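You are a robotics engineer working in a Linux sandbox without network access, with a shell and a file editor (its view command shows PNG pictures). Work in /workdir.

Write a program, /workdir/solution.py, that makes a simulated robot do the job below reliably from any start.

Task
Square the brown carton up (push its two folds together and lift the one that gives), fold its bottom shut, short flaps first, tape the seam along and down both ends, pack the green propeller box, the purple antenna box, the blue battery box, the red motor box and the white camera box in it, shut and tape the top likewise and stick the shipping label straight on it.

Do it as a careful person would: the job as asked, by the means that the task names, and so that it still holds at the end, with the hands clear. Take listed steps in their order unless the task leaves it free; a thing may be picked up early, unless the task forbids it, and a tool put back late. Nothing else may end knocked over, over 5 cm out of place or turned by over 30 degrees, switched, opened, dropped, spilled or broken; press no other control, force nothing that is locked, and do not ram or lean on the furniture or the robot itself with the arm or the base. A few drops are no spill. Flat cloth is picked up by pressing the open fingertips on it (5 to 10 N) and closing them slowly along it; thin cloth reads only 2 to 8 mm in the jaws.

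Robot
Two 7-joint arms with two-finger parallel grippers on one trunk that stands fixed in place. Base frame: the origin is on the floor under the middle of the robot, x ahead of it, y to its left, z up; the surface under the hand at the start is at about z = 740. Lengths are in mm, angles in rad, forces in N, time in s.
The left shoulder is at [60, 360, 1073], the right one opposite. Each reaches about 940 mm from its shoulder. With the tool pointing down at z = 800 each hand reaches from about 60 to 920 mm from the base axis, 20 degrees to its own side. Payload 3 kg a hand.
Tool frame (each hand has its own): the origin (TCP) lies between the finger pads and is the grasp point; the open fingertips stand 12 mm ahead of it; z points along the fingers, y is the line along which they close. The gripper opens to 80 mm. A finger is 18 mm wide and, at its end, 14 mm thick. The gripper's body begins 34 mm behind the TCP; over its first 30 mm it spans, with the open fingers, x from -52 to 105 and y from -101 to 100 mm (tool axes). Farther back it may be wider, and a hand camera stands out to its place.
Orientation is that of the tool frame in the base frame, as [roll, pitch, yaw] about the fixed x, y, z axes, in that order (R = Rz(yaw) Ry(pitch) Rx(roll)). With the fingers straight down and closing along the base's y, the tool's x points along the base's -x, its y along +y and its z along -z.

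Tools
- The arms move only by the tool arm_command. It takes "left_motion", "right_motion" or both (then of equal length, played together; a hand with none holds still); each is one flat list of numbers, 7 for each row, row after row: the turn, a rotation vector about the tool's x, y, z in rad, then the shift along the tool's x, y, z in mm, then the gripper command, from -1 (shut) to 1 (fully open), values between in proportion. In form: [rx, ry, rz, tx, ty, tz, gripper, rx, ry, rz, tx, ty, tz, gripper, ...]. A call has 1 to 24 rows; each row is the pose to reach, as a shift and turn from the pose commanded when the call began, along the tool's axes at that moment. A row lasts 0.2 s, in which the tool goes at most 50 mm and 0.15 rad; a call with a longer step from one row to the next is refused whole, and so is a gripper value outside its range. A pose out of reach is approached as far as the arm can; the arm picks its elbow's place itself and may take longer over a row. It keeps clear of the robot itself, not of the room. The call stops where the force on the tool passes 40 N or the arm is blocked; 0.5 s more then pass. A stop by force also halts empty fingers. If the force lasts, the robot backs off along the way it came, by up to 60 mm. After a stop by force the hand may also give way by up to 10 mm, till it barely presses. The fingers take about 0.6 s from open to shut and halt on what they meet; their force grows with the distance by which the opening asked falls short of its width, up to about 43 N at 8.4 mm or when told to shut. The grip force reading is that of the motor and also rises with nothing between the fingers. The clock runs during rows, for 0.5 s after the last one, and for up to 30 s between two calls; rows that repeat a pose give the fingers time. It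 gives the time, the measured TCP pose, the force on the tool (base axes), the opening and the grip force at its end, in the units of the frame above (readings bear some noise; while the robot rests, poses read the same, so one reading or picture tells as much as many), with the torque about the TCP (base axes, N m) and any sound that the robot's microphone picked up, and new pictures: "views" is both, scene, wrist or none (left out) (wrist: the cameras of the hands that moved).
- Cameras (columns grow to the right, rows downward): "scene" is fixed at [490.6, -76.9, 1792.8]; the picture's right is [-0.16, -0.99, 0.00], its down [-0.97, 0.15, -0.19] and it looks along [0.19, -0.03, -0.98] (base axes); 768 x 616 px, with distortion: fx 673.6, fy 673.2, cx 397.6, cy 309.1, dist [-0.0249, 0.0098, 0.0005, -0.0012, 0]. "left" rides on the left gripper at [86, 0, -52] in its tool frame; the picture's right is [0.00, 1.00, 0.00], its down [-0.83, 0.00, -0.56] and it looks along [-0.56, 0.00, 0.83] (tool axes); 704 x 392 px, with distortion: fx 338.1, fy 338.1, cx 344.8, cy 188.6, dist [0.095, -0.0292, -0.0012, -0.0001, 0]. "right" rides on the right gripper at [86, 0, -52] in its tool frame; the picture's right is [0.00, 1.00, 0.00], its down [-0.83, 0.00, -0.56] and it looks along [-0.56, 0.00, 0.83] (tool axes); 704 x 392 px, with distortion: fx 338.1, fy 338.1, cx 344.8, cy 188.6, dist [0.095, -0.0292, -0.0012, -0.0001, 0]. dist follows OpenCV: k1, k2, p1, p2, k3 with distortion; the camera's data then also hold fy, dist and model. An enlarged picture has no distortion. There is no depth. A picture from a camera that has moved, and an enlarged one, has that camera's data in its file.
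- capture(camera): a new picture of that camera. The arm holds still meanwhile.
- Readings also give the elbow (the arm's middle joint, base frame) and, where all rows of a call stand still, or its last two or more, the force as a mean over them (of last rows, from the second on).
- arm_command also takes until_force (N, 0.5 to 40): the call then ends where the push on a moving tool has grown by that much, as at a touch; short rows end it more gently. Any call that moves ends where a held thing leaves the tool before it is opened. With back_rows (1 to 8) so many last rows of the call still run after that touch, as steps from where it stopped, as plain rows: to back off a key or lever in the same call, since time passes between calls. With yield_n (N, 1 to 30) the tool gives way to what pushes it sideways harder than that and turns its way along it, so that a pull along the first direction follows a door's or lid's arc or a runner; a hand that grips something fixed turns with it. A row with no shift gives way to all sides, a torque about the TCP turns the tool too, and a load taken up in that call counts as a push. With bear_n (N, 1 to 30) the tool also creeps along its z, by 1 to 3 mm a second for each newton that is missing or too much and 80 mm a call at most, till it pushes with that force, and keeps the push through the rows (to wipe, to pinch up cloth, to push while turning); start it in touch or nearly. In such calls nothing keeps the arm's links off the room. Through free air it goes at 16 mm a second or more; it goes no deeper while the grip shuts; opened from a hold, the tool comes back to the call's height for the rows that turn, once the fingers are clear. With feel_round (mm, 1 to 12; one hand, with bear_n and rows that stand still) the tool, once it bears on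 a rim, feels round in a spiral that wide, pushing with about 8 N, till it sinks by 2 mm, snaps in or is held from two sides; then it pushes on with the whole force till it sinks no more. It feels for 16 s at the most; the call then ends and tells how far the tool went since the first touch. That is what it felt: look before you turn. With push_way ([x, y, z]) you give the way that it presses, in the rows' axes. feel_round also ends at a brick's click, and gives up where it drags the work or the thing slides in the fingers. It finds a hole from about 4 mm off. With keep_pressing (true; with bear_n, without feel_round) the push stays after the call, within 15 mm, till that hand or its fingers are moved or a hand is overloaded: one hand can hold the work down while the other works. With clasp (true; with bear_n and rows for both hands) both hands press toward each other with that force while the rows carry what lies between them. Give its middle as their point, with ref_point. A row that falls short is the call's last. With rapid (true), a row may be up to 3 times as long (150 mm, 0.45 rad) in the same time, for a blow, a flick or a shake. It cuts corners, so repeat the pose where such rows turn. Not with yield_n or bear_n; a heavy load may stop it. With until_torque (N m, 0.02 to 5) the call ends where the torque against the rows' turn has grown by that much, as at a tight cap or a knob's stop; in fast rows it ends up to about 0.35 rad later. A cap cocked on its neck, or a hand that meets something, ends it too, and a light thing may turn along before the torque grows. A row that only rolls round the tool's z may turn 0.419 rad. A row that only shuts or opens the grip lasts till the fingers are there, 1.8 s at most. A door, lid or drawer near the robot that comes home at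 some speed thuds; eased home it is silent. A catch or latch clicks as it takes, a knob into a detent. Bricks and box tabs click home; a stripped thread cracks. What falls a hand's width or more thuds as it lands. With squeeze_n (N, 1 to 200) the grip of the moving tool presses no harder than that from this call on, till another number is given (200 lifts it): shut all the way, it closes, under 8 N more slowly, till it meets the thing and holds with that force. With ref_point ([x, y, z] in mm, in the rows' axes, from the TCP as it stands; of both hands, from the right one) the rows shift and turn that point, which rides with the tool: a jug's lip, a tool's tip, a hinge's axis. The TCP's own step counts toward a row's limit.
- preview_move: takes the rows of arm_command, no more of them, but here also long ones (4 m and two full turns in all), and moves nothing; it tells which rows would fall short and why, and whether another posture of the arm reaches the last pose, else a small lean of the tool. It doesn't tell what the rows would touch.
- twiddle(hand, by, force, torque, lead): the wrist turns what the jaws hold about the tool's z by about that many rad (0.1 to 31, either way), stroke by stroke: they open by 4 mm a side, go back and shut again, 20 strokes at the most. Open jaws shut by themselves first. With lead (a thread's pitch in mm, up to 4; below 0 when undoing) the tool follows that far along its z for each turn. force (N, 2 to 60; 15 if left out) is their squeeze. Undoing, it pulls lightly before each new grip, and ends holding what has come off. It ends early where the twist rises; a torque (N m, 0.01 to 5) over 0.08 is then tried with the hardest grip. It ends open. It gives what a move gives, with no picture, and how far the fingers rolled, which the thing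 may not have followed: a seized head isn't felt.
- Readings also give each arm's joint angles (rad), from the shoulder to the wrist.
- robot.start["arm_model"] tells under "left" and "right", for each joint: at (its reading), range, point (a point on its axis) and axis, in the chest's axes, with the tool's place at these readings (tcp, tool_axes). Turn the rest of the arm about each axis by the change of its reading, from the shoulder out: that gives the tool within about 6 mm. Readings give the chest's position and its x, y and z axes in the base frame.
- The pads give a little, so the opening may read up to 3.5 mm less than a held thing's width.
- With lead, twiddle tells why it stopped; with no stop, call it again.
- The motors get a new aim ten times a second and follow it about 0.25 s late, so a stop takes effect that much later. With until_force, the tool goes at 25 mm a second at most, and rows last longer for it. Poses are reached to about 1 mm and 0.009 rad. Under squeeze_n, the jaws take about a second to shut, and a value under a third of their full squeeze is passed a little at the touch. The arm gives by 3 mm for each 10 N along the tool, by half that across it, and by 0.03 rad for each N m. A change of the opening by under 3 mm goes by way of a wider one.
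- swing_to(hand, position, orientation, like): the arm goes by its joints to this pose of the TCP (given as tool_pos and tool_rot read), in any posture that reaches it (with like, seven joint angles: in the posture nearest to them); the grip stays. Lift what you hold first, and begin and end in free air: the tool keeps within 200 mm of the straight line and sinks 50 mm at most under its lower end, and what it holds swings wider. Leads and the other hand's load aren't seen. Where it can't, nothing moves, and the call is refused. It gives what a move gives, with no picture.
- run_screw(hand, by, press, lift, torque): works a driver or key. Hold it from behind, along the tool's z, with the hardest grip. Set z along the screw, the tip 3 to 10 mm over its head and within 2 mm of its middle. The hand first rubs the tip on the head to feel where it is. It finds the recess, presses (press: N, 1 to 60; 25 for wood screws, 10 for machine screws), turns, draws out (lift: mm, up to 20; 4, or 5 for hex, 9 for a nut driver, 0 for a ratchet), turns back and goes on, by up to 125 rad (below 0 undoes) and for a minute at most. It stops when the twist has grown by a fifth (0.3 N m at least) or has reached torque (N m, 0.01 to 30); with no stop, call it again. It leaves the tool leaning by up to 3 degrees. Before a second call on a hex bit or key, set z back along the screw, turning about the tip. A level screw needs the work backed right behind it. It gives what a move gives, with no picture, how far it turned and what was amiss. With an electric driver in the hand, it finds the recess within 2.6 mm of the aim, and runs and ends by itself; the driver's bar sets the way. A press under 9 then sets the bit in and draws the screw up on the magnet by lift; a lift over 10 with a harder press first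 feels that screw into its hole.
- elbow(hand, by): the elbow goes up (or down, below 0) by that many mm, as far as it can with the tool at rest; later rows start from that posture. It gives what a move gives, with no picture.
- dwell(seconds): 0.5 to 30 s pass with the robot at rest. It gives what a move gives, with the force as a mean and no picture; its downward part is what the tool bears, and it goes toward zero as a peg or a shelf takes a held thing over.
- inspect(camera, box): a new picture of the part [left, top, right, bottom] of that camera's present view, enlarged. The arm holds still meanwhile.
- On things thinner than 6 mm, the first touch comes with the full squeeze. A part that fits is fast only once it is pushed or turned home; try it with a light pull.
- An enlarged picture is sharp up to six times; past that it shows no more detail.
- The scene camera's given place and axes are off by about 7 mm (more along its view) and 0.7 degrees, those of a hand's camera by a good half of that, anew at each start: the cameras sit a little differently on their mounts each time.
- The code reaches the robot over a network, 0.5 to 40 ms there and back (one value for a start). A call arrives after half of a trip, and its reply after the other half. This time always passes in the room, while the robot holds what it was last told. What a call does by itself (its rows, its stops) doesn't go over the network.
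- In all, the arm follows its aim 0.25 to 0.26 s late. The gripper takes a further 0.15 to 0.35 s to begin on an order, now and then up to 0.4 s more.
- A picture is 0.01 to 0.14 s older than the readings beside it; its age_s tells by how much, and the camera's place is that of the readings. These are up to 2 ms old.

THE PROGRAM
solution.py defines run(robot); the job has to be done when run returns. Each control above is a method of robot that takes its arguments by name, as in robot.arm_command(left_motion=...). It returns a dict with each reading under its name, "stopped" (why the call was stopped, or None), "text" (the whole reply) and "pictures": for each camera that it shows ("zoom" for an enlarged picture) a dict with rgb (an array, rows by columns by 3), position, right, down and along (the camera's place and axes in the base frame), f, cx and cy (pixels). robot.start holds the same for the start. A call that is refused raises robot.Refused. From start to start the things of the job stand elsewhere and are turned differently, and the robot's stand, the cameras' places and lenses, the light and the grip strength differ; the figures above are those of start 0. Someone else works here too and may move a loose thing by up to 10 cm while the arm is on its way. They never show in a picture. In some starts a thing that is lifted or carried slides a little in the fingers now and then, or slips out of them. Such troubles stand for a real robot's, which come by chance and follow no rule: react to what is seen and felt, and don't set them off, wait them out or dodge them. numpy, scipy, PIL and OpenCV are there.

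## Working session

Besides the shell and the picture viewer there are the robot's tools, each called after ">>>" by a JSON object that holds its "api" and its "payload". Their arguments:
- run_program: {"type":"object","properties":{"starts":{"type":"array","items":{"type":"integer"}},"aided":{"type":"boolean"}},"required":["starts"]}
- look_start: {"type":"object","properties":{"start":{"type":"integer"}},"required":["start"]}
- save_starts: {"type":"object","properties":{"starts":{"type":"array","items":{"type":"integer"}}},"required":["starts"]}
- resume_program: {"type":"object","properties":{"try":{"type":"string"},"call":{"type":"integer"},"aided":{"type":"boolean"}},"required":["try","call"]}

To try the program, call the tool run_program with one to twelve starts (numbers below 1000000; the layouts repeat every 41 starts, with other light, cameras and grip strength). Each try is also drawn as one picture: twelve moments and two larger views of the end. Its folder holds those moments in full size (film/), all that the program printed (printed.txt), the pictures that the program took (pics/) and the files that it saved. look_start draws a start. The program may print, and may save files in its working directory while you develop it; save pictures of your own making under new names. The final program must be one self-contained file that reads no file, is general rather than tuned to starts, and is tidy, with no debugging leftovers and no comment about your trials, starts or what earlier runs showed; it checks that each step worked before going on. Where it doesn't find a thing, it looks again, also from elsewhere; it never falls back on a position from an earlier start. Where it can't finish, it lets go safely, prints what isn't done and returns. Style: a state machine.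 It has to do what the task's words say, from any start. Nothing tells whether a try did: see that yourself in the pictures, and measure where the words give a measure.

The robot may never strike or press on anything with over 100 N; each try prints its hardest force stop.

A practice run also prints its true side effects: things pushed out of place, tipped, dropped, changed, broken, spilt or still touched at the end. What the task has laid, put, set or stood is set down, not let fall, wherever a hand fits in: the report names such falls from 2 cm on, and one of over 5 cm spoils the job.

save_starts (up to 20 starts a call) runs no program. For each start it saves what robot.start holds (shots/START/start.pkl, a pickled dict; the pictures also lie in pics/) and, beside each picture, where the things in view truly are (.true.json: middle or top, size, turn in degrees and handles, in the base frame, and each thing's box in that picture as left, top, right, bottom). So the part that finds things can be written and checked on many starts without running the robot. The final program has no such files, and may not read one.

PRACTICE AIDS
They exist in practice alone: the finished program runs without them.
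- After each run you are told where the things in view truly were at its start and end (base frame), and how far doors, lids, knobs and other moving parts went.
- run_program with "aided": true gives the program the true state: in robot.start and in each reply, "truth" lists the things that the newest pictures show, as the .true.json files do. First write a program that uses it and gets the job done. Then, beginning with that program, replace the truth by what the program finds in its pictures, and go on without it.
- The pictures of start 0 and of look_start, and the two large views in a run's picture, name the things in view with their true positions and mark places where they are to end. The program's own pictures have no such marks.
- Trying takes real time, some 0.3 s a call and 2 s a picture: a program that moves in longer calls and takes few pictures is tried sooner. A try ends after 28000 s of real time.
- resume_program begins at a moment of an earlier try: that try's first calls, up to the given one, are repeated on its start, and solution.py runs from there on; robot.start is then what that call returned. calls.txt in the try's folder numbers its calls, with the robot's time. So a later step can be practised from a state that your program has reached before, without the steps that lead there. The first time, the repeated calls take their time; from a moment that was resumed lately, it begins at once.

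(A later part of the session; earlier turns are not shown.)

```bash
cd /workdir; ls; wc -l src/*; cat src/10_* src/20_*
```

```text
dev
log.txt
pics
runs
shots
solution.py
src
start0
   139 src/10_geometry.py
   118 src/20_shapes.py
   522 src/30_vision.py
   312 src/40_paths.py
   180 src/50_arms.py
   190 src/60_planning.py
   646 src/70_job.py
  2107 total
"""Erect a flat carton, tape its bottom, pack five boxes, tape its top and label it.

Lengths are in mm, angles in degrees and forces in N, in the robot's base frame.
The file has five parts: geometry, shapes of the things, vision, arms, and the job's state machine.
"""
import functools
import itertools
import math
from collections import Counter, namedtuple

import cv2
import numpy as np
from scipy.spatial.transform import Rotation

# ---------------------------------------------------------------- geometry

X, Y, Z = np.eye(3)
TABLE = 740.0
HANDS = ('left', 'right')
SIDE = {'left': 1, 'right': -1}


def unit(v):
    v = np.asarray(v, float)
    return v / np.linalg.norm(v, axis=-1, keepdims=True)


def rot(axis, degrees):
    """The matrix of a turn about a unit axis."""
    x, y, z = axis
    c, s = math.cos(math.radians(degrees)), math.sin(math.radians(degrees))
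    k = 1 - c
    return np.array([[c + x * x * k, x * y * k - z * s, x * z * k + y * s],
                     [x * y * k + z * s, c + y * y * k, y * z * k - x * s],
                     [x * z * k - y * s, y * z * k + x * s, c + z * z * k]])


def wrap(angle, period=360):
    return (angle + period / 2) % period - period / 2


def at_height(point, z):
    return np.array([point[0], point[1], z], float)


class Place(namedtuple('Place', 'x y yaw')):
    """A place and heading on the table. Calling it maps local x, y and the height z to the base frame."""

    @property
    def axes(self):
        cos, sin = math.cos(math.radians(self.yaw)), math.sin(math.radians(self.yaw))
        return np.array([[cos, -sin, 0], [sin, cos, 0], [0, 0, 1]])

    @property
    def xy(self):
        return np.array([self.x, self.y])

    def __call__(self, x=0.0, y=0.0, z=0.0):
        return self.all(np.array([x, y, z], float))

    def all(self, points):
        return points @ self.axes.T + [self.x, self.y, 0]

    def local(self, point):
        return (np.asarray(point) - self()) @ self.axes

    def moved(self, x=0.0, y=0.0, turn=0.0):
        return Place(*self(x, y)[:2], self.yaw + turn)

    def toward(self, other, share):
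        return Place(*(np.array(self) + (np.array(other) - self) * share))

    def gap(self, other):
        return float(np.linalg.norm(self.xy - other.xy))


class Block:
    """A cuboid, given by its centre, half sizes and axes."""

    def __init__(self, centre, half, axes=np.eye(3), colour=None):
        self.centre, self.half = np.asarray(centre, float), np.asarray(half, float)
        self.axes, self.colour = axes, colour

    @classmethod
    def spanning(cls, xs, ys, zs, colour=None):
        ends = np.sort(np.array([xs, ys, zs], float))
        return cls(ends.mean(1), (ends[:, 1] - ends[:, 0]) / 2, colour=colour)

    def carried(self, origin, axes):
        return Block(origin + axes @ self.centre, self.half, axes @ self.axes, self.colour)

    def grown(self, by):
        return Block(self.centre, np.maximum(self.half + by, 0.1), self.axes, self.colour)

    def corners(self):
        return self.centre + (CORNERS * self.half) @ self.axes.T

    def edges(self):
        return self.corners()[EDGES]

    def distance(self, points):
        """Signed distance of points from the surface."""
        out = np.abs((points - self.centre) @ self.axes) - self.half
        return np.linalg.norm(np.maximum(out, 0), axis=-1) + np.minimum(out.max(-1), 0)

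    def blocks_sight(self, eye, points, reach=1.0):
        """Whether the lines from the eye to the points pass through, within that share of their length."""
        start, way = (eye - self.centre) @ self.axes, (points - eye) @ self.axes
        way = np.where(np.abs(way) < 1e-9, 1e-9, way)
        a, b = (-self.half - start) / way, (self.half - start) / way
        enter, leave = np.minimum(a, b).max(-1), np.maximum(a, b).min(-1)
        return (enter < leave) & (enter < reach) & (leave > 0)


CORNERS = np.array(list(itertools.product((-1, 1), repeat=3)))
EDGES = np.array([(i, i | bit) for i in range(8) for bit in (1, 2, 4) if not i & bit])


def sample_lines(lines, spacing):
    """Points along line segments, as (segment number, share of its length)."""
    counts = np.round(np.linalg.norm(lines[:, 1] - lines[:, 0], axis=1) / spacing).astype(int)
    which = np.repeat(np.arange(len(lines)), counts)
    share = (np.arange(len(which)) - np.repeat(np.cumsum(counts) - counts, counts) + 0.5) / counts[which]
    return which, share


def points_on(lines, which, share):
    return lines[which, 0] + (lines[which, 1] - lines[which, 0]) * share[:, None]


def outline(corners):
    corners = np.asarray(corners, float)
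    return list(zip(corners, np.roll(corners, -1, 0)))


def circle(x, y, z, radius, count=20):
    turn = np.linspace(0, 2 * np.pi, count, endpoint=False)
    return np.column_stack([x + radius * np.cos(turn), y + radius * np.sin(turn), np.full(count, z)])


# ---------------------------------------------------------------- shapes of the things

CARD = 3.6                      # thickness of the card
HALF_LONG, HALF_SHORT = 106.8, 76.8     # from the carton's middle to the middle of a wall
FLAP = 75.0
LONG_HINGE, SHORT_HINGE = 50.5, 46.9    # from half the walls' height to the flaps' hinges
SHUT = (90, 90, 90, 90)         # the angles of flaps that lie flat
MIDDLE = {'inverted': TABLE + 126.2, 'upright': TABLE + 52.2}    # half the walls' height
BOXES = {'green': (104, 36, 24), 'purple': (88, 28, 26), 'blue': (72, 38, 32),
         'red': (44, 44, 34), 'white': (40, 40, 32)}
LABEL_HEIGHT = TABLE + 75
GUN_HEIGHT = TABLE + 29


class Shape:
    """What a thing looks like about its place: solid blocks, further edges and spots of known colour."""

    def __init__(self, blocks=(), lines=(), spots=(), hull=None, spacing=8):
        self.blocks, self.spots, self.spacing = list(blocks), list(spots), spacing
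        self.lines = np.concatenate([b.edges() for b in blocks] + [np.reshape(lines, (-1, 2, 3))])
        self.hull = self.blocks if hull is None else hull


def box_shape(colour, size):
    length, width, height = size
    return Shape([Block([0, 0, TABLE + height / 2], [length / 2, width / 2, height / 2], colour=colour)], spacing=4)


def flat_shape():
    """The folded carton: the short panel lies on top at +y, the long one at -y."""
    low, high = TABLE + 7.5, TABLE + 12
    lines = [([-125.5, -180, high], [125.5, -180, high]), ([-122, 180, low], [122, 180, low])]
    for s in (-1, 1):
        lines += [([s * 125.5, -180, high], [s * 125.5, 28, high]), ([s * 122, 32, high - 2], [s * 122, 180, low])]
        lines += [([s * 52, y, high - 1], [s * 122, y, high - 1]) for y in (28, 28, 32, 32)]
    inside = [(x, y, high) for x in (-105, 0, 105) for y in (-160, -60, 80, 160)]
    return Shape(lines=lines, spots=[('brown', np.array(inside, float))],
                 hull=[Block.spanning((-126, 126), (-183, 183), (TABLE, high + 1))])


def carton_shape(attitude, flaps=(0, 0, 0, 0), skew=0.0):
    """The opened carton, its long walls along x when it stands and along y when it lies.

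    The upper flaps at -x, +x, -y and +y, the first four blocks, are bent inward by the given angles.
    """
    lean = rot(Z, -skew)
    sides = [(X * s * HALF_LONG, lean @ rot(Z, 90 - 90 * s), 73, SHORT_HINGE) for s in (-1, 1)]
    sides += [(lean @ Y * s * HALF_SHORT, rot(Z, 90 * s), 105, LONG_HINGE) for s in (-1, 1)]
    below = 0 if attitude == 'upright' else FLAP
    blocks = []
    for (centre, axes, half, hinge), angle in zip(sides, flaps):
        bent = rot(Y, -angle)
        blocks.append(Block(Z * hinge + bent @ Z * FLAP / 2, (CARD / 2, half, FLAP / 2), bent).carried(centre, axes))
    for centre, axes, half, hinge in sides:
        blocks.append(Block(centre - Z * below / 2, (CARD / 2, half + 2, hinge + below / 2), axes))
    if attitude == 'lying':
        middle = TABLE + CARD / 2 + HALF_SHORT * np.cos(np.radians(skew))
        return Shape([b.carried(Z * middle, np.column_stack([Y, Z, X])) for b in blocks], spacing=10)
    return Shape([b.carried(Z * MIDDLE[attitude], np.eye(3)) for b in blocks], spacing=10)


def gun_shape():
    """The tape gun on its side, nose along +x."""
    top = TABLE + 54
    handle = Block.spanning((-152, -25), (-28.6, -6.6), (GUN_HEIGHT - 13, GUN_HEIGHT + 13), 'red')
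    lines = outline(circle(36, 8, top, 54)) + outline(circle(36, 8, top, 37)) + outline(circle(142, -51, top, 12, 10))
    spots = [('red', circle(36, 8, top, 27, 12)), ('orange', circle(36, 8, top, 46, 12))]
    hull = [handle, Block.spanning((-50, 154), (-64, -15), (TABLE, top + 4)),
            Block.spanning((-18, 90), (-15, 62), (TABLE, top + 4))]
    return Shape([handle], lines, spots, hull, spacing=6)


def feeder_shape():
    """The label on its feeder, the free end at -x."""
    body = Block.spanning((-18, 88), (-58, 58), (TABLE, LABEL_HEIGHT - 1.5))
    label = Block.spanning((-50, 50), (-31, 31), (LABEL_HEIGHT - 0.2, LABEL_HEIGHT), 'white')
    beside = [(x, y, LABEL_HEIGHT) for x, y in ((0, 45), (0, -45), (40, 45), (40, -45), (70, 35), (70, 0), (70, -35))]
    return Shape([body, label], spots=[('dark', np.array(beside))], spacing=6,
                 hull=[Block.spanning((-27, 91), (-60, 60), (TABLE, LABEL_HEIGHT)), label])


def label_shape(z):
    return Shape([Block([0, 0, z], [50, 31, .1], colour='white')], spacing=5)


def board_shape():
    """The instruction board, its foot along y at x = 0."""
    axes = rot(Y, 28)
    face = Block(Z * TABLE + axes @ [1, 0, 148], (1, 210, 148), axes, 'white')
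    return Shape([face], spacing=12, hull=[face.grown(2), Block.spanning((100, 193), (-210, 210), (TABLE, TABLE + 200))])


def shirts_shape():
    pile = Block.spanning((-122, 122), (-108, 108), (TABLE, TABLE + 62), 'orange')
    return Shape([pile], spacing=15, hull=[pile.grown(6)])


def pads_shape(opening):
    """Edges of the dark finger pads, in the tool's frame."""
    lines = []
    for s in (-1, 1):
        face, back = s * (opening / 2 + 2), s * (opening / 2 + 9.2)
        lines += [([9.2, back, 9.3], [9.2, back, -4.3]), ([9.2, back - s * .3, -4.3], [-9.2, back - s * .3, -4.3]),
                  ([9.2, face, 10], [9.2, back - s, 10]), ([-9.2, face, -4.3], [-9.2, back, -4.3])]
    return np.array(lines, float)


def finger_blocks(opening):
    """The fingers, a little enlarged, in the tool's frame."""
    blocks = []
    for s in (-1, 1):
        face = opening / 2
        blocks += [Block.spanning((-11, 11), (s * (face - 2), s * (face + 16)), (-8, 13)),
                   Block.spanning((-12, 12), (s * (face + 4), s * (face + 22)), (-14, -2)),
                   Block.spanning((-12, 12), (s * (face + 6), s * (face + 29)), (-36, -9))]
    return blocks
```

```bash
cd /workdir; cat src/40_* src/50_*
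```

```text
# ---------------------------------------------------------------- hand poses and paths

DOWN = np.diag([-1.0, 1.0, -1.0])       # fingers down, closing along y, the camera toward -x
SHOULDERS = {hand: np.array([60, 360 * SIDE[hand], 1073]) for hand in HANDS}
CAMERA = np.array([86, 0, -52.0])       # in the tool's frame
GAZE = unit([-.45, 0, .89])             # the middle of the picture's part above the fingers
HIGH = TABLE + 370                      # clear of everything on the table
GUN_GRIP = np.array([-40, -17.6, 0])    # in the gun's frame
GUN_TILT = 18.0                         # of the hand on the gun: the handle then rests against it and cannot droop
ROLLER = np.array([142, -51, 0])
ROLLER_RADIUS = 12.0
FAR_WALL = HALF_LONG + CARD / 2 + ROLLER_RADIUS     # the roller's x on an end wall
FAR_LEAN, NEAR_LEAN = 10.0, -50.0       # of the gun at the two end walls
CUTTING_LEAN = -29.0                    # brings the blade to the near wall
WALL_TAPE = 62.0                        # how far down the end walls the tape goes
STAND_OFFSET = 42.0                     # of the clasp from the lying carton's middle, upward
FLIP_OFFSET = 21.0                      # of the clasp from half the walls' height, toward the top


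class Pose(namedtuple('Pose', 'point axes opening', defaults=[None])):
    """A pose of a tool; an opening of None leaves the fingers as they are."""

    def shifted(self, by):
        return self._replace(point=self.point + by)

    def back(self, by):
        return self.shifted(-by * self.axes[:, 2])

    def raised(self, z):
        return self._replace(point=at_height(self.point, max(z, self.point[2])))

    def righted(self, degrees):
        """Turned so that the fingers point more downward; level fingers turn by the whole angle."""
        turn = Rotation.from_rotvec(np.cross(Z, self.axes[:, 2]) * np.radians(degrees))
        return self._replace(axes=turn.as_matrix() @ self.axes)

    def opened(self, opening):
        return self._replace(opening=opening)

    def within(self, place):
        return Pose(place.all(self.point), place.axes @ self.axes, self.opening)

    def carried(self, old, new):
        """The same pose relative to a thing that went from one place to another."""
        return Pose(old.local(self.point), old.axes.T @ self.axes, self.opening).within(new)


def fingertip(point, axes, opening=None, x=0.0, y=0.0):
    """The pose that brings the spot (x, y) of the fingertips' plane to a point."""
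    return Pose(np.asarray(point, float) - axes @ [x, y, 12], axes, opening)


def downward(azimuth=0.0, pitch=0.0):
    return rot(Z, azimuth) @ rot(Y, pitch) @ DOWN


def sideways(hand, lean, twist=0.0):
    """The hand comes from its own side, leaning by this much from upright, the camera on top."""
    return rot(Y, twist) @ rot(X, -SIDE[hand] * lean) @ downward(90 * SIDE[hand])


def gaze(point, axes, distance):
    """The pose from which the hand's camera sees a point."""
    return Pose(point - axes @ (CAMERA + GAZE * distance), axes, 80)


def azimuth_of(axes):
    return np.degrees(np.arctan2(-axes[0, 1], axes[1, 1]))


def easy_posture(hand, pose):
    """The joint angles (rad) that reach a pose with the elbow about on top, and how strained they are."""
    s, z = SIDE[hand], pose.axes[:, 2]
    last = np.linspace(-3.35, 1.8, 52)
    out = -np.outer(np.cos(last), pose.axes[:, 0]) - s * np.outer(np.sin(last), pose.axes[:, 1])
    hinge = np.outer(np.cos(last), pose.axes[:, 1]) - s * np.outer(np.sin(last), pose.axes[:, 0])
    wrist = pose.back(207).point - 88 * out - SHOULDERS[hand]
    span, level = np.linalg.norm(wrist, axis=1), np.hypot(wrist[:, 0], wrist[:, 1])
    dip = np.arccos(np.minimum((span ** 2 + 47600) / (786 * span), 1)) + .21 - np.arcsin(wrist[:, 2] / span)
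    ahead = wrist * [1, 1, 0] / level[:, None]
    forearm = ahead * np.cos(dip)[:, None] - np.outer(np.sin(dip), Z)
    over = ahead * np.sin(dip)[:, None] + np.outer(np.cos(dip), Z)
    roll = -s * np.arctan2((hinge * over).sum(1), ahead[:, 0] * hinge[:, 1] - ahead[:, 1] * hinge[:, 0])
    bend = np.arctan2((forearm * out).sum(1), forearm @ z)
    strain = np.abs((forearm * hinge).sum(1)) + np.maximum(np.abs(roll) - 2.3, 0) + np.maximum(-.15 - bend, 0)
    strain += np.maximum(240 - span, 0) / 100 + np.maximum(span - 712, 0) / 20
    k = np.argmin(strain + .08 * np.abs(roll))
    return np.array([-s * np.arctan2(wrist[k, 1], wrist[k, 0]), .1, 0, 2.1, roll[k], bend[k], last[k]]), strain[k]


def wrist_turn(hand, joints):
    """The turn from the forearm to the tool."""
    return Rotation.from_euler('ZYZ', joints[4:] * [-SIDE[hand], 1, -SIDE[hand]])


def reach_left(hand, pose):
    """How much farther the arm could stretch."""
    x, y, z = (SHOULDERS[hand] - pose.back(207).point) @ pose.axes
    return 715 - np.hypot(np.hypot(x, y) - 88, z)


def drawn_in(hand, pose):
    """The pose, shifted toward the shoulder as far as needed to reach it."""
    while reach_left(hand, pose) < 15:
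        pose = pose.shifted(10 * unit(at_height(SHOULDERS[hand] - pose.point, 0)))
    return pose


def hand_balls(pose):
    """The hand and wrist as rows of centre and radius."""
    half = (80 if pose.opening is None else pose.opening) / 2
    balls = [(0, y, z, 22) for y in (-79, -52, -26, 0, 26, 52, 79) for z in (-56, -84)]
    balls += [(-34, 0, -60, 20), (50, 0, -72, 18), (91, 0, -62, 24), (0, 0, -132, 50), (0, 0, -215, 95)]
    for s in (-1, 1):
        balls += [(0, s * (half + 7), 4, 8), (0, s * (half + 13), -11, 11), (0, s * (half + 14), -26, 12)]
        balls += [(x, s * 93, -42, 9) for x in (-11, 11)]
    balls = np.array(balls, float)
    balls[:, :3] = pose.point + balls[:, :3] @ pose.axes.T
    return balls


def block_balls(blocks, spacing=25):
    """Points on the edges of blocks, as balls without radius."""
    lines = np.concatenate([b.edges() for b in blocks])
    points = np.vstack([points_on(lines, *sample_lines(lines, spacing)), *(b.corners() for b in blocks)])
    return np.column_stack([points, np.zeros(len(points))])


def balls_along(poses):
    return np.vstack([hand_balls(pose) for pose in poses])


def balls_within(balls, place):
    return np.column_stack([place.all(balls[:, :3]), balls[:, 3]])


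def clearance(balls, blocks):
    return min((np.min(b.distance(balls[:, :3]) - balls[:, 3]) for b in blocks), default=np.inf)


def fold_pose(hand, angle, lift, bite):
    """A hand at its fold of the flat carton, opened to an angle, in the flat carton's frame.

    With a lift of 0 the long panel lies on the table, with 1 the two folds are level.
    """
    opened = np.radians(angle)
    rise = lift * np.arctan2(150 * np.sin(opened), 210 + 150 * np.cos(opened))
    hinge = np.array([0, -30, TABLE + np.interp(angle, [10, 60], [4.0, 6.6])])
    left = hinge + 210 * np.array([0, np.cos(rise), np.sin(rise)])
    right = hinge + 150 * np.array([0, -np.cos(opened - rise), np.sin(opened - rise)])
    inward = unit(right - left) * bite
    if hand == 'left':
        lean = np.clip(angle - np.degrees(rise) - 15, 8, np.interp(lift, [.3, 1], [35, 75]))
        return fingertip(left + inward, rot(X, -lean) @ downward(-90), 50, -9)
    return fingertip(right - inward, rot(X, np.interp(angle, [10, 60], [8, 30])) @ downward(90), 50, -9)


def squaring_path(hand):
    """Push the folds together, lift the one that gives, go on past square and come back."""
    stages = [(angle, np.clip((angle - 15) / 30, 0, 1)) for angle in (2, 2, 5, 8, 11, *range(15, 136, 5))]
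    stages += [(angle, 1) for angle in range(130, 109, -5)] + [(105, .8), (105, .6), (102, .4), (100, .3), (96, .2)]
    return [fold_pose(hand, angle, lift, np.interp(angle, [8, 25, 40], [9, 2, 0])) for angle, lift in stages]


def clasp_pose(hand, half, z, twist, lean=68):
    """A hand with both fingertips on a wall that is half a width from the middle."""
    return fingertip([0, SIDE[hand] * (half + 9 * abs(np.cos(np.radians(lean)))), z], sideways(hand, lean, twist), 60)


def flip_pose(hand, half, z, twist):
    return clasp_pose(hand, half, z, twist, np.interp(abs(twist), [0, 180], [68, 122]))


def short_flap_pose(hand, attitude, inward, up, roll=15):
    """One finger at a short flap, inward and up from its hinge. The left hand has the flap at +x."""
    s = SIDE[hand]
    axes = rot(Y, roll * s) @ (downward(-90) if attitude == 'inverted' else downward(-90 * s, -12))
    point = [s * (HALF_LONG - inward), 0, MIDDLE[attitude] + SHORT_HINGE + up]
    return fingertip(point, axes, 80, y=-40 * s * np.sign(axes[0, 1]))


def short_flap_path(hand, attitude):
    """Fold a short flap in. The empty carton's flaps are bent far past flat, so that they stay down."""
    stages = [(-38, 115, 5), (-38, 48, 5), (-25, 48, 8), (0, 44), (20, 32), (29, 15), (29, 0), (29, -9)]
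    if attitude == 'inverted':
        stages += [(29, -15), (24, -30, 10), (18, -32, 7), (14, -32, 5), (10, -32, 3.5), (6, -32, 2),
                   *[(2, -32, 0)] * 4, (20, -25, 10), (29, -10)]
    return [short_flap_pose(hand, attitude, *stage) for stage in stages + [(29, 20), (20, 60, 10), (0, 115, 5)]]


def holding_path():
    """The left hand's fingers take the two short top flaps down, one after the other.

    The gap between these flaps is as wide as the open fingers, so the hand first leans to the one at +x.
    """
    stages = [(70, 110, 15), (70, 62, 15), (66, 52, 15), (52, 38, 15), (43, 28, 15), (45, 18, 11), (54, 1, 0)]
    return [fingertip([x, 45, MIDDLE['upright'] + SHORT_HINGE + up], rot(Y, tilt) @ downward(-90, -10), 80, y=54)
            for x, up, tilt in stages]


def long_flap_pose(hand, attitude, angle, radius, off=0.0, x=82.0, inside=False):
    """The fingertips on the long flap at the hand's side, which is bent inward by an angle."""
    s = SIDE[hand]
    bent = rot(X, s * angle)
    normal = bent @ Y * (-s if inside else s)
    axes = sideways(hand, 45 if inside else 65)
    hinge = np.array([x, s * HALF_SHORT, MIDDLE[attitude] + LONG_HINGE])
    point = hinge + bent @ Z * radius + normal * (CARD / 2 + 9 * abs(axes[:, 0] @ normal) + off)
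    return fingertip(point, axes, 40 if inside else 6)


def spreading_path(hand):
    """Bend a long top flap far outward from the inside, so that it stays out of the hand's way."""
    stages = [(0, 150, 20), (0, 100, 20), (0, 68, 20)]
    stages += [(-angle, np.interp(angle, [0, 45, 90], [68, 62, 54])) for angle in range(0, 151, 10)]
    stages += [(-angle, 54) for angle in range(135, 50, -15)] + [(-40, 150)]
    return [long_flap_pose(hand, 'upright', *stage, x=0, inside=True) for stage in stages]


def closing_path(hand, attitude, angle, x=82.0):
    """Come behind a long flap that stands at an angle, and bend it flat."""
    if angle < -25:
        stages = [(-60, 160), (angle - 25, 105), (angle - 33, 60)]
    else:
        stages = [(0, 130, 60), (0, 45, 40), (min(angle, 45), 45, 18)]
    bends = np.linspace(max(stages[-1][0], -100), 90, int(90 - stages[-1][0]) // 10 + 1)
    stages += [(bend, np.interp(bend, [0, 50], [62 if angle < -25 else 45, 45])) for bend in bends] + [(90, 45, -2)]
    return [long_flap_pose(hand, attitude, *stage, x=x) for stage in stages]


def top_of(attitude):
    return MIDDLE[attitude] + LONG_HINGE + CARD / 2


def straddle_pose(attitude, angle, off=0.0, up=0.0):
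    """The left hand bends its long flap with one finger; at 90 degrees the other finger is on the other flap."""
    point = np.array([-80, HALF_SHORT, MIDDLE[attitude] + LONG_HINGE + up]) + rot(X, angle) @ [0, CARD / 2 + off, 37]
    return fingertip(point, DOWN, 80, y=40)


def steady_pose(attitude, up, out=0.0):
    """The left hand holds the carton down beside the seam."""
    return fingertip([10, 55 + out, top_of(attitude) + up], sideways('left', 65), 50, -9)


def gun_pose(x, z, lean, y=0.0):
    """The right hand with the gun's roller at this place; the handle leans toward +x by the angle."""
    gun = rot(Y, lean) @ np.column_stack([-Z, X, -Y])
    return Pose(np.array([x, y, z]) + gun @ (GUN_GRIP - ROLLER), gun @ downward(0, -GUN_TILT))


def gun_balls(pose):
    """The gun in the hand."""
    balls = np.array([(36, 8, 0, 56), (142, -51, 0, 20), (95, -40, 0, 28), (-90, -17.6, 0, 18), (-140, -17.6, 0, 18)])
    balls[:, :3] = pose.point + (balls[:, :3] - GUN_GRIP) @ downward(0, -GUN_TILT) @ pose.axes.T
    return balls


def label_pinch_pose():
    """The left hand's jaws over and under the label's free end, in the feeder's frame."""
    return fingertip([-35, 0, LABEL_HEIGHT], rot(Y, -55) @ downward(-90), 34)


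def label_laying_pose(x, up, opening=None):
    return fingertip([x, 38, top_of('upright') + up], rot(Y, -42) @ downward(-90), opening)


def work_poses():
    """The poses that bound the work round the carton's spot, in its frame: by hand, and with the gun."""
    poses = {}
    for hand in HANDS:
        poses[hand] = [flip_pose(hand, half, MIDDLE['upright'] + FLIP_OFFSET, 0) for half in (75, 110)]
        poses[hand] += spreading_path(hand)[12:19:3] + closing_path(hand, 'upright', -75)[:5]
        poses[hand] += short_flap_path(hand, 'upright')[:3]
        poses[hand] += [clasp_pose(hand, half, MIDDLE['inverted'], 45).shifted(STAND_OFFSET * X) for half in (105, 140)]
    taping = [gun_pose(x, top_of(attitude) + up, lean) for attitude in MIDDLE for x, up, lean in (
        (FAR_WALL + 14, -WALL_TAPE, FAR_LEAN), (FAR_WALL + 14, 20, FAR_LEAN),
        (-FAR_WALL - 14, 12, NEAR_LEAN), (-FAR_WALL - 30, -WALL_TAPE, NEAR_LEAN))]
    return poses, taping


def within_reach(hand, *poses):
    return all(reach_left(hand, pose) > 12 and easy_posture(hand, pose)[1] < .15 for pose in poses)


def grasps(hand, place, size, pitches, at_end):
    """Ways to take a box, each with a measure of its awkwardness.

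    At its end, a box is held by the top edge and hangs low once the hand is upright.
    """
    for quarter, pitch, roll in itertools.product(range(4), pitches, (0, -8, 8)):
        along, across = size[:2] if quarter % 2 == 0 else size[1::-1]
        if across > 50:
            continue
        turned = place.moved(turn=90 * quarter)
        axes = turned.axes @ rot(X, roll) @ downward(0, pitch)
        if at_end:
            pose = Pose(turned(along / 2, 0, TABLE + size[2]) + axes @ [4, 0, 1], axes, across + 24)
        else:
            pose = Pose(turned(z=TABLE + size[2] - 1), axes, across + 24)
        if within_reach(hand, pose, pose.back(70)):
            yield pose, abs(pitch) / 6 + abs(roll) + abs(wrap(turned.yaw + 90 * SIDE[hand])) / 60


def presses(hand, place, size):
    """Ways to set the shut fingers on a box, each with a measure of its awkwardness."""
    ends = (0, 12 - size[0] / 2, size[0] / 2 - 12)
    for x, azimuth, pitch in itertools.product(ends, range(-180, 180, 30), (0, -20, 20, -32, 32, 45)):
        pose = fingertip(place(x, 0, TABLE + size[2]), downward(azimuth, pitch), 4, -9 * np.sign(pitch))
        if within_reach(hand, pose, pose.back(70)):
            yield pose, abs(x) / 2 + abs(pitch) / 6 + abs(wrap(azimuth + 90 * SIDE[hand])) / 60

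# ---------------------------------------------------------------- arms

REST = {hand: Pose(np.array([500, -120 + 460 * SIDE[hand], HIGH]), downward(-60 * SIDE[hand]), 80) for hand in HANDS}


class Trouble(Exception):
    """A step did not go as it should."""


class OutOfReach(Trouble):
    """An arm could not follow its path."""


class Arms:
    """Moves the hands along poses given in the base frame."""

    def __init__(self, robot):
        self.robot, self.reply = robot, robot.start
        self.aim = {hand: self.pose(hand) for hand in HANDS}

    def pose(self, hand):
        axes = Rotation.from_euler('xyz', self.reply[hand + '_tool_rot']).as_matrix()
        return Pose(np.array(self.reply[hand + '_tool_pos'], float), axes, self.opening(hand))

    def opening(self, hand):
        return self.reply[hand + '_opening']

    def force(self, hand):
        return np.array(self.reply.get(hand + '_mean force', self.reply[hand + '_contact_force']))

    def heard(self, sound):
        return any(line.startswith('heard') and sound in line for line in self.reply['text'].splitlines())

    def _resume_from_reading(self, hand):
        self.aim[hand] = self.pose(hand).opened(self.aim[hand].opening)

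    def _rows(self, paths, step, turn):
        """Cut the paths into rows. Paths with equally many poses keep in step."""
        legs = {}
        for hand, path in paths.items():
            legs[hand], last = [], self.aim[hand]
            for pose in path:
                pose = pose.opened(last.opening) if pose.opening is None else pose
                way = Rotation.from_matrix(last.axes.T @ pose.axes).as_rotvec()
                count = max(np.linalg.norm(pose.point - last.point) / step, np.degrees(np.linalg.norm(way)) / turn, 1)
                legs[hand].append((last, pose, way, math.ceil(count)))
                last = pose
        in_step = len({len(path) for path in paths.values()}) == 1
        rows = {hand: [] for hand in paths}
        for hand in paths:
            for k, (last, pose, way, count) in enumerate(legs[hand]):
                count = max(other[k][3] for other in legs.values()) if in_step else count
                for share in np.arange(1, count + 1) / count:
                    rows[hand].append(Pose(last.point + (pose.point - last.point) * share,
                                           last.axes @ Rotation.from_rotvec(way * share).as_matrix(), pose.opening))
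        length = max((len(r) for r in rows.values()), default=0)
        return {hand: r + r[-1:] * (length - len(r)) for hand, r in rows.items()}, length

    def move(self, paths, step=48, turn=8.4, loaded=False, **options):
        """Follow a path of poses with each given hand. Tells whether a force that was asked for ended it.

        In free air the move also makes up for the arm's present error; a loaded move keeps the arm's tension.
        """
        if not loaded:
            for hand in paths:
                self._resume_from_reading(hand)
        rows, length = self._rows(paths, step, turn)
        for first in range(0, length, 24):
            motions = {}
            for hand in paths:
                start, numbers = self.aim[hand], []
                for row in rows[hand][first:first + 24]:
                    numbers += [*Rotation.from_matrix(start.axes.T @ row.axes).as_rotvec(),
                                *(row.point - start.point) @ start.axes, np.clip(row.opening / 40 - 1, -1, 1)]
                    self.aim[hand] = row
                motions[hand + '_motion'] = [float(n) for n in numbers]
            self.reply = self.robot.arm_command(**motions, **options)
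            stopped = self.reply['stopped']
            shorts = {hand: np.linalg.norm(self.pose(hand).point - self.aim[hand].point) for hand in paths}
            gave_way = stopped or 'bear_n' in options
            for hand, short in shorts.items():
                if gave_way or short > (7 if f'{hand} hand out of reach' in self.reply['text'] else 25):
                    self._resume_from_reading(hand)
            if max(shorts.values()) > 25 and not gave_way:
                raise OutOfReach(f'the {max(shorts, key=shorts.get)} hand fell {max(shorts.values()):.0f} mm short')
            if stopped and 'as was asked' in stopped:
                return True
            if stopped:
                raise Trouble(stopped)
        return False

    def go(self, hand, *path, **options):
        return self.move({hand: path}, **options)

    def both(self, path_of, place, **options):
        """Move both hands along the paths that a function gives for each, in a place's frame."""
        return self.move({hand: [pose.within(place) for pose in path_of(hand)] for hand in HANDS}, **options)

    def touch(self, hand, pose, force, **options):
        return self.go(hand, pose, until_force=force, step=3, loaded=True, **options)

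    def bear(self, hand, path, way, force, **options):
        """Follow a path while pressing along a way with a force."""
        push_way = [float(n) for n in way @ self.pose(hand).axes]
        self.go(hand, *path, bear_n=force, push_way=push_way, **options)

    def grip(self, hand, opening, **options):
        """Work the fingers where the hand is. Gives the opening that they reach."""
        self.go(hand, *[self.aim[hand].opened(opening)] * 3, loaded=True, **options)
        return self.opening(hand)

    def rise(self, hands, height):
        """Lift hands to a height. If an arm cannot follow, they are set more upright on the way."""
        def paths(tilt):
            poses = {hand: self.pose(hand).opened(None) for hand in hands}
            return {hand: [drawn_in(hand, pose.righted(tilt).raised(height))] for hand, pose in poses.items()
                    if pose.point[2] < height - 15}

        try:
            self.move(paths(0))
        except OutOfReach:
            self.move(paths(35))

    def joints(self, hand):
        return np.array(self.reply[hand + '_joint angles'])

    def _turning_path(self, hand, pose):
        """A straight path to a pose, along which the wrist's joints turn evenly."""
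        start, first, last = self.pose(hand), self.joints(hand), easy_posture(hand, pose)[0]
        forearms = [Rotation.from_matrix(p.axes) * wrist_turn(hand, q).inv() for p, q in ((start, first), (pose, last))]
        sway = (forearms[0].inv() * forearms[1]).as_rotvec()
        path = []
        for share in np.arange(1, 6) / 5:
            turn = forearms[0] * Rotation.from_rotvec(sway * share) * wrist_turn(hand, first + (last - first) * share)
            path.append(Pose(start.point + (pose.point - start.point) * share, turn.as_matrix(), pose.opening))
        return path

    def _awkward(self, hand, wound):
        """Whether the arm is in a posture from which it may not follow: shoulder wound up or wrist turned over."""
        joints, easy = self.joints(hand), easy_posture(hand, self.pose(hand))[0]
        return abs(joints[2]) > wound or joints[5] < -.2 and abs(joints[4] - easy[4]) > 1.2

    def travel(self, poses, height=HIGH):
        """Bring hands to poses by way of a safe height. An arm that fares badly starts anew from the easy posture."""
        stuck = []
        for last_try in (False, True):
            self.rise(poses, height)
            for hand in poses:
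                if hand in stuck or self._awkward(hand, 1.7):
                    self.swing(hand)
            try:
                self.move({hand: self._turning_path(hand, drawn_in(hand, pose.raised(height))) + [pose]
                           for hand, pose in poses.items()})
            except OutOfReach:
                if last_try:
                    raise
            stuck = [hand for hand, pose in poses.items()
                     if self._awkward(hand, 2.3) or np.linalg.norm(self.pose(hand).point - pose.point) > 25]
            if not stuck:
                break
        for hand in poses:
            self._raise_elbow(hand)

    def _raise_elbow(self, hand):
        """An elbow that has sunk inward would be in the other arm's way."""
        inward = SIDE[hand] * unit(np.cross(self.pose(hand).back(207).point - SHOULDERS[hand], Z))
        if self.joints(hand)[1] > .3 and (self.reply[hand + '_elbow'] - SHOULDERS[hand]) @ inward > 60:
            self.reply = self.robot.elbow(hand=hand, by=150)

    def swing(self, hand):
        """Go by the joints into the easy posture, well out on the hand's own side."""
        aside = REST[hand].shifted(50 * Z)
        self.reply = self.robot.swing_to(
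            hand=hand, position=[float(n) for n in aside.point],
            orientation=[float(n) for n in Rotation.from_matrix(aside.axes).as_euler('xyz')],
            like=[float(n) for n in easy_posture(hand, aside)[0]])
        self._resume_from_reading(hand)
        if self.reply['stopped']:
            raise Trouble(self.reply['stopped'])
```

```bash
cd /workdir; cat src/60_*
```

```text
# ---------------------------------------------------------------- planning

WORK_POSES, TAPING_POSES = work_poses()
SPREAD = (0, 0, -75, -75)       # the top flaps during packing
# Per box: the pitch at which it is taken by its end (None: upright, in the middle), and the hand's x and y in the
# carton. The two long boxes go on the floor and the others on top of them, where the fingers can set them down.
PACKING = {'green': (24, 34, -26), 'purple': (28, 28, 26), 'blue': (None, 12, 26),
           'red': (None, 25, -24), 'white': (None, -25, -25)}
Move = namedtuple('Move', 'name hand lifted pose place')


class Table:
    """What stands where, and the places and grasps that follow from it."""

    def __init__(self):
        self.edge = None
        self.shapes = {'gun': gun_shape(), 'feeder': feeder_shape(), 'board': board_shape(), 'shirts': shirts_shape()}
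        self.sizes = dict(BOXES)
        self.places = {}
        self.spot = None            # where the carton is worked on

    def shape(self, name):
        return self.shapes.get(name) or box_shape(name, self.sizes[name])

    def hull(self, name):
        return placed(self.shape(name).hull, self.places[name])

    def blocks(self, without=()):
        return [block for name in self.places if name not in without for block in self.hull(name)]

    def fixtures(self, without=()):
        return self.blocks((*BOXES, *without))

    def loose_boxes(self):
        return [name for name in BOXES if name in self.places]

    def work_balls(self):
        """The room that the hands, the gun and the carton need, in the frame of the spot."""
        hands = balls_along(WORK_POSES['left'] + WORK_POSES['right'])
        turning = np.column_stack([circle(0, 0, TABLE + 5, 138, 30), np.zeros(30)])
        floor = np.array([(x, y, TABLE + 5, 20) for x in range(-100, 101, 40) for y in range(-70, 71, 35)])
        gun = np.vstack([balls_along(p.opened(22) for p in TAPING_POSES)] + [gun_balls(p) for p in TAPING_POSES])
        return np.vstack([hands, turning, floor]), gun

    def choose_spot(self):
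        """The place for the carton with the most room and reach to spare."""
        hands, gun = self.work_balls()
        pinch = label_pinch_pose().within(self.places['feeder'])
        pinch = balls_along([pinch, pinch.back(50)])
        shut = [Block.spanning((-109, 109), (-79, 79), (TABLE, top_of('upright')))]
        filling = [Pose(np.array([x, -26, TABLE + 72]), downward(180 * (x < 0))) for x in (-35, 35)]
        filling += short_flap_path('left', 'upright')[:2]
        fixtures, but_gun = self.fixtures(), self.fixtures(['gun'])

        def spare(spot):
            reach = [reach_left('right', p.within(spot)) for p in TAPING_POSES + WORK_POSES['right'][-3:]]
            reach += [reach_left('left', p.within(spot)) for p in filling]
            rooms = [min(reach) - 5, 515 - max(reach), spot.x - 130 - self.edge]
            if min(rooms) > -10:
                rooms += [clearance(balls_within(hands, spot), fixtures), clearance(balls_within(gun, spot), but_gun),
                          clearance(pinch, placed(shut, spot))]
            return -np.log(np.exp(-np.array(rooms) / 8).sum()) * 8 - 100 * (len(rooms) == 3) - abs(spot.yaw - 10) / 5

        spots = itertools.product(range(490, 611, 12), range(-290, -30, 15), range(-5, 31, 5))
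        self.spot = max((Place(*spot) for spot in spots), key=spare)
        return spare(self.spot)

    def squaring_balls(self):
        """The room needed to square the carton and to clasp it, in the flat carton's frame."""
        poses = [pose for hand in HANDS for pose in squaring_path(hand)[::4] + [fold_pose(hand, 2, 0, -12)]]
        poses += [clasp_pose(hand, half, TABLE + 120, -45).shifted(62 * Y) for hand in HANDS for half in (105, 140)]
        return np.vstack([balls_along(poses), block_balls(flat_shape().hull)])

    def choose_squaring_place(self):
        balls, fixtures = self.squaring_balls(), self.fixtures()

        def worth(place):
            room = min(clearance(balls_within(balls, place), fixtures), place.x - self.edge - 85, 25)
            return room - (place.gap(Place(max(self.spot.x - 60, 480), self.spot.y - 50, 0)) + 4 * abs(place.yaw)) / 15

        places = itertools.product(range(440, 581, 20), range(-350, -49, 15), (-16, -8, 0, 8, 16))
        return max((Place(*place) for place in places), key=worth)

    @staticmethod
    def sweep(route):
        rim = block_balls(flat_shape().hull, 20)
        rim = rim[rim[:, 2] > TABLE + 10]
        return np.vstack([balls_within(rim, a.toward(b, share)) for a, b in zip(route, route[1:])
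                          for share in np.linspace(0, 1, 2 + int(a.gap(b) / 15 + abs(a.yaw - b.yaw) / 4))])

    def choose_route(self, start, goal):
        """A way to slide the flat carton that touches no fixture and few boxes."""
        start = start._replace(yaw=goal.yaw + wrap(start.yaw - goal.yaw))
        fixtures = self.fixtures()

        def cost(route):
            balls = self.sweep(route)
            struck = sum(clearance(balls, self.hull(name)) < 8 for name in self.loose_boxes())
            length = sum(a.gap(b) for a, b in zip(route, route[1:]))
            return 20 * max(0, 8 - clearance(balls, fixtures)) + 10 * struck + length / 25

        routes = [[start, goal]]
        for x, y in itertools.product((-50, 0, 50), (-50, 0, 50, 100)):
            middle = Place(max(goal.x + x, self.edge + 75), goal.y + y, 0)
            routes.append([start, middle._replace(yaw=start.yaw), middle._replace(yaw=goal.yaw), goal])
        return min(routes, key=cost)

    @staticmethod
    def roomiest(options, obstacles):
        """The best of some ways to take hold of a thing, or None if none is free."""
        best, most = None, -np.inf
        for pose, awkward in sorted(options, key=lambda option: option[1]):
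            if 15 - awkward > most:
                balls = balls_along([pose, pose.back(30), pose.back(70), pose.shifted(40 * Z), pose.shifted(90 * Z)])
                room = min(clearance(balls, obstacles), np.min(balls[:, 2] - balls[:, 3]) - TABLE, 15)
                if room > 4 and room - awkward > most:
                    best, most = pose, room - awkward
        return best

    def packing_grasp(self, name, place, carton):
        """The grasp with which a box can go straight into the carton, once those before it are packed."""
        pitch = PACKING[name][0]
        before = list(BOXES)[:list(BOXES).index(name) + 1]
        obstacles = self.blocks(before) + placed(carton_shape('upright', SPREAD).blocks, carton)
        return self.roomiest(grasps('left', place, self.sizes[name], [pitch or 0], pitch is not None), obstacles)

    def lifting_grasp(self, hand, name, place, obstacles):
        return self.roomiest(grasps(hand, place, self.sizes[name], (0, 15, -15, 30, -30, 45, -45), False), obstacles)

    def rim(self, name, place):
        return block_balls(placed(self.shape(name).hull, place), 12)

    def lifts(self, hand, name, obstacles, good):
        """Moves that lift a box to a good, free place."""
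        here = self.places[name]
        grasp = self.lifting_grasp(hand, name, here, obstacles)
        if grasp is None:
            return
        places = [Place(x, y, here.yaw + azimuth - azimuth_of(grasp.axes)) for azimuth in (45, 0, -45, -90, -135, -180)
                  for x in np.arange(max(self.edge + 70, 330), self.edge + 420, 25)
                  for y in np.arange(self.spot.y + 125, self.places['shirts'].y + 130, 25)]
        for place in sorted(places, key=lambda p: p.gap(here) + abs(wrap(p.yaw - here.yaw)) / 2):
            pose = grasp.carried(here, place)
            if (within_reach(hand, pose, pose.back(70)) and clearance(self.rim(name, place), obstacles) > 45
                    and clearance(balls_along([pose, pose.back(50)]), obstacles) > 10 and good(place)):
                yield Move(name, hand, True, grasp, place)

    def drags(self, hand, name, obstacles, good):
        """Moves that draw a box along the table to a good place, by a fingertip on its top."""
        here = self.places[name]
        least = min(clearance(self.rim(name, here), obstacles) - 1, 8)
        options = [option for option in presses(hand, here, self.sizes[name]) if self.roomiest([option], obstacles)]
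        for length, way in itertools.product((35, 60, 100, 150, 200) if options else (), circle(0, 0, 0, 1, 16)):
            track = [Place(*(here() + way * d)[:2], here.yaw) for d in np.linspace(length, 0, length // 12)]
            if (track[0].x > self.edge + 60 and clearance(self.rim(name, track[0]), obstacles) > 12
                    and clearance(np.vstack([self.rim(name, p) for p in track]), obstacles) > least and good(track[0])):
                for pose, _ in sorted(options, key=lambda option: option[1]):
                    path = [pose.carried(here, place) for place in track]
                    if within_reach(hand, path[0]) and clearance(balls_along(path[::2]), obstacles) > 4:
                        yield Move(name, hand, False, pose.shifted(-3 * way), track[0])

    def rearrangement(self, names, good, carton):
        """A move that brings one of some boxes to a good place.

        Failing that, it brings one to where the left hand can lift it, or else takes a neighbour away.
        """
        obstacles = {name: self.blocks([name]) + carton for name in self.loose_boxes()}

        def liftable(name, place):
            return self.lifting_grasp('left', name, place, obstacles[name])

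        def gap(place):
            return min(place.gap(self.places[name]) for name in names)

        def aside(name, place):
            return gap(place) > 190 and good(name, place)

        stuck = [name for name in names if not liftable(name, self.places[name])]
        neighbours = [name for name in obstacles if 0 < gap(self.places[name]) < 170]
        neighbours.sort(key=lambda name: gap(self.places[name]))
        for goal, chosen in ((good, names), (liftable, stuck), (aside, neighbours)):
            for means, hand, name in itertools.product((self.lifts, self.drags), HANDS, chosen):
                for move in means(hand, name, obstacles[name], functools.partial(goal, name)):
                    return move
        raise Trouble('found no way to move the box that is ' + ' or '.join(names))

    def far_boxes(self):
        return [name for name in self.loose_boxes()
                if not any(grasps('left', self.places[name], self.sizes[name], (0, 15, -15), False))]
```

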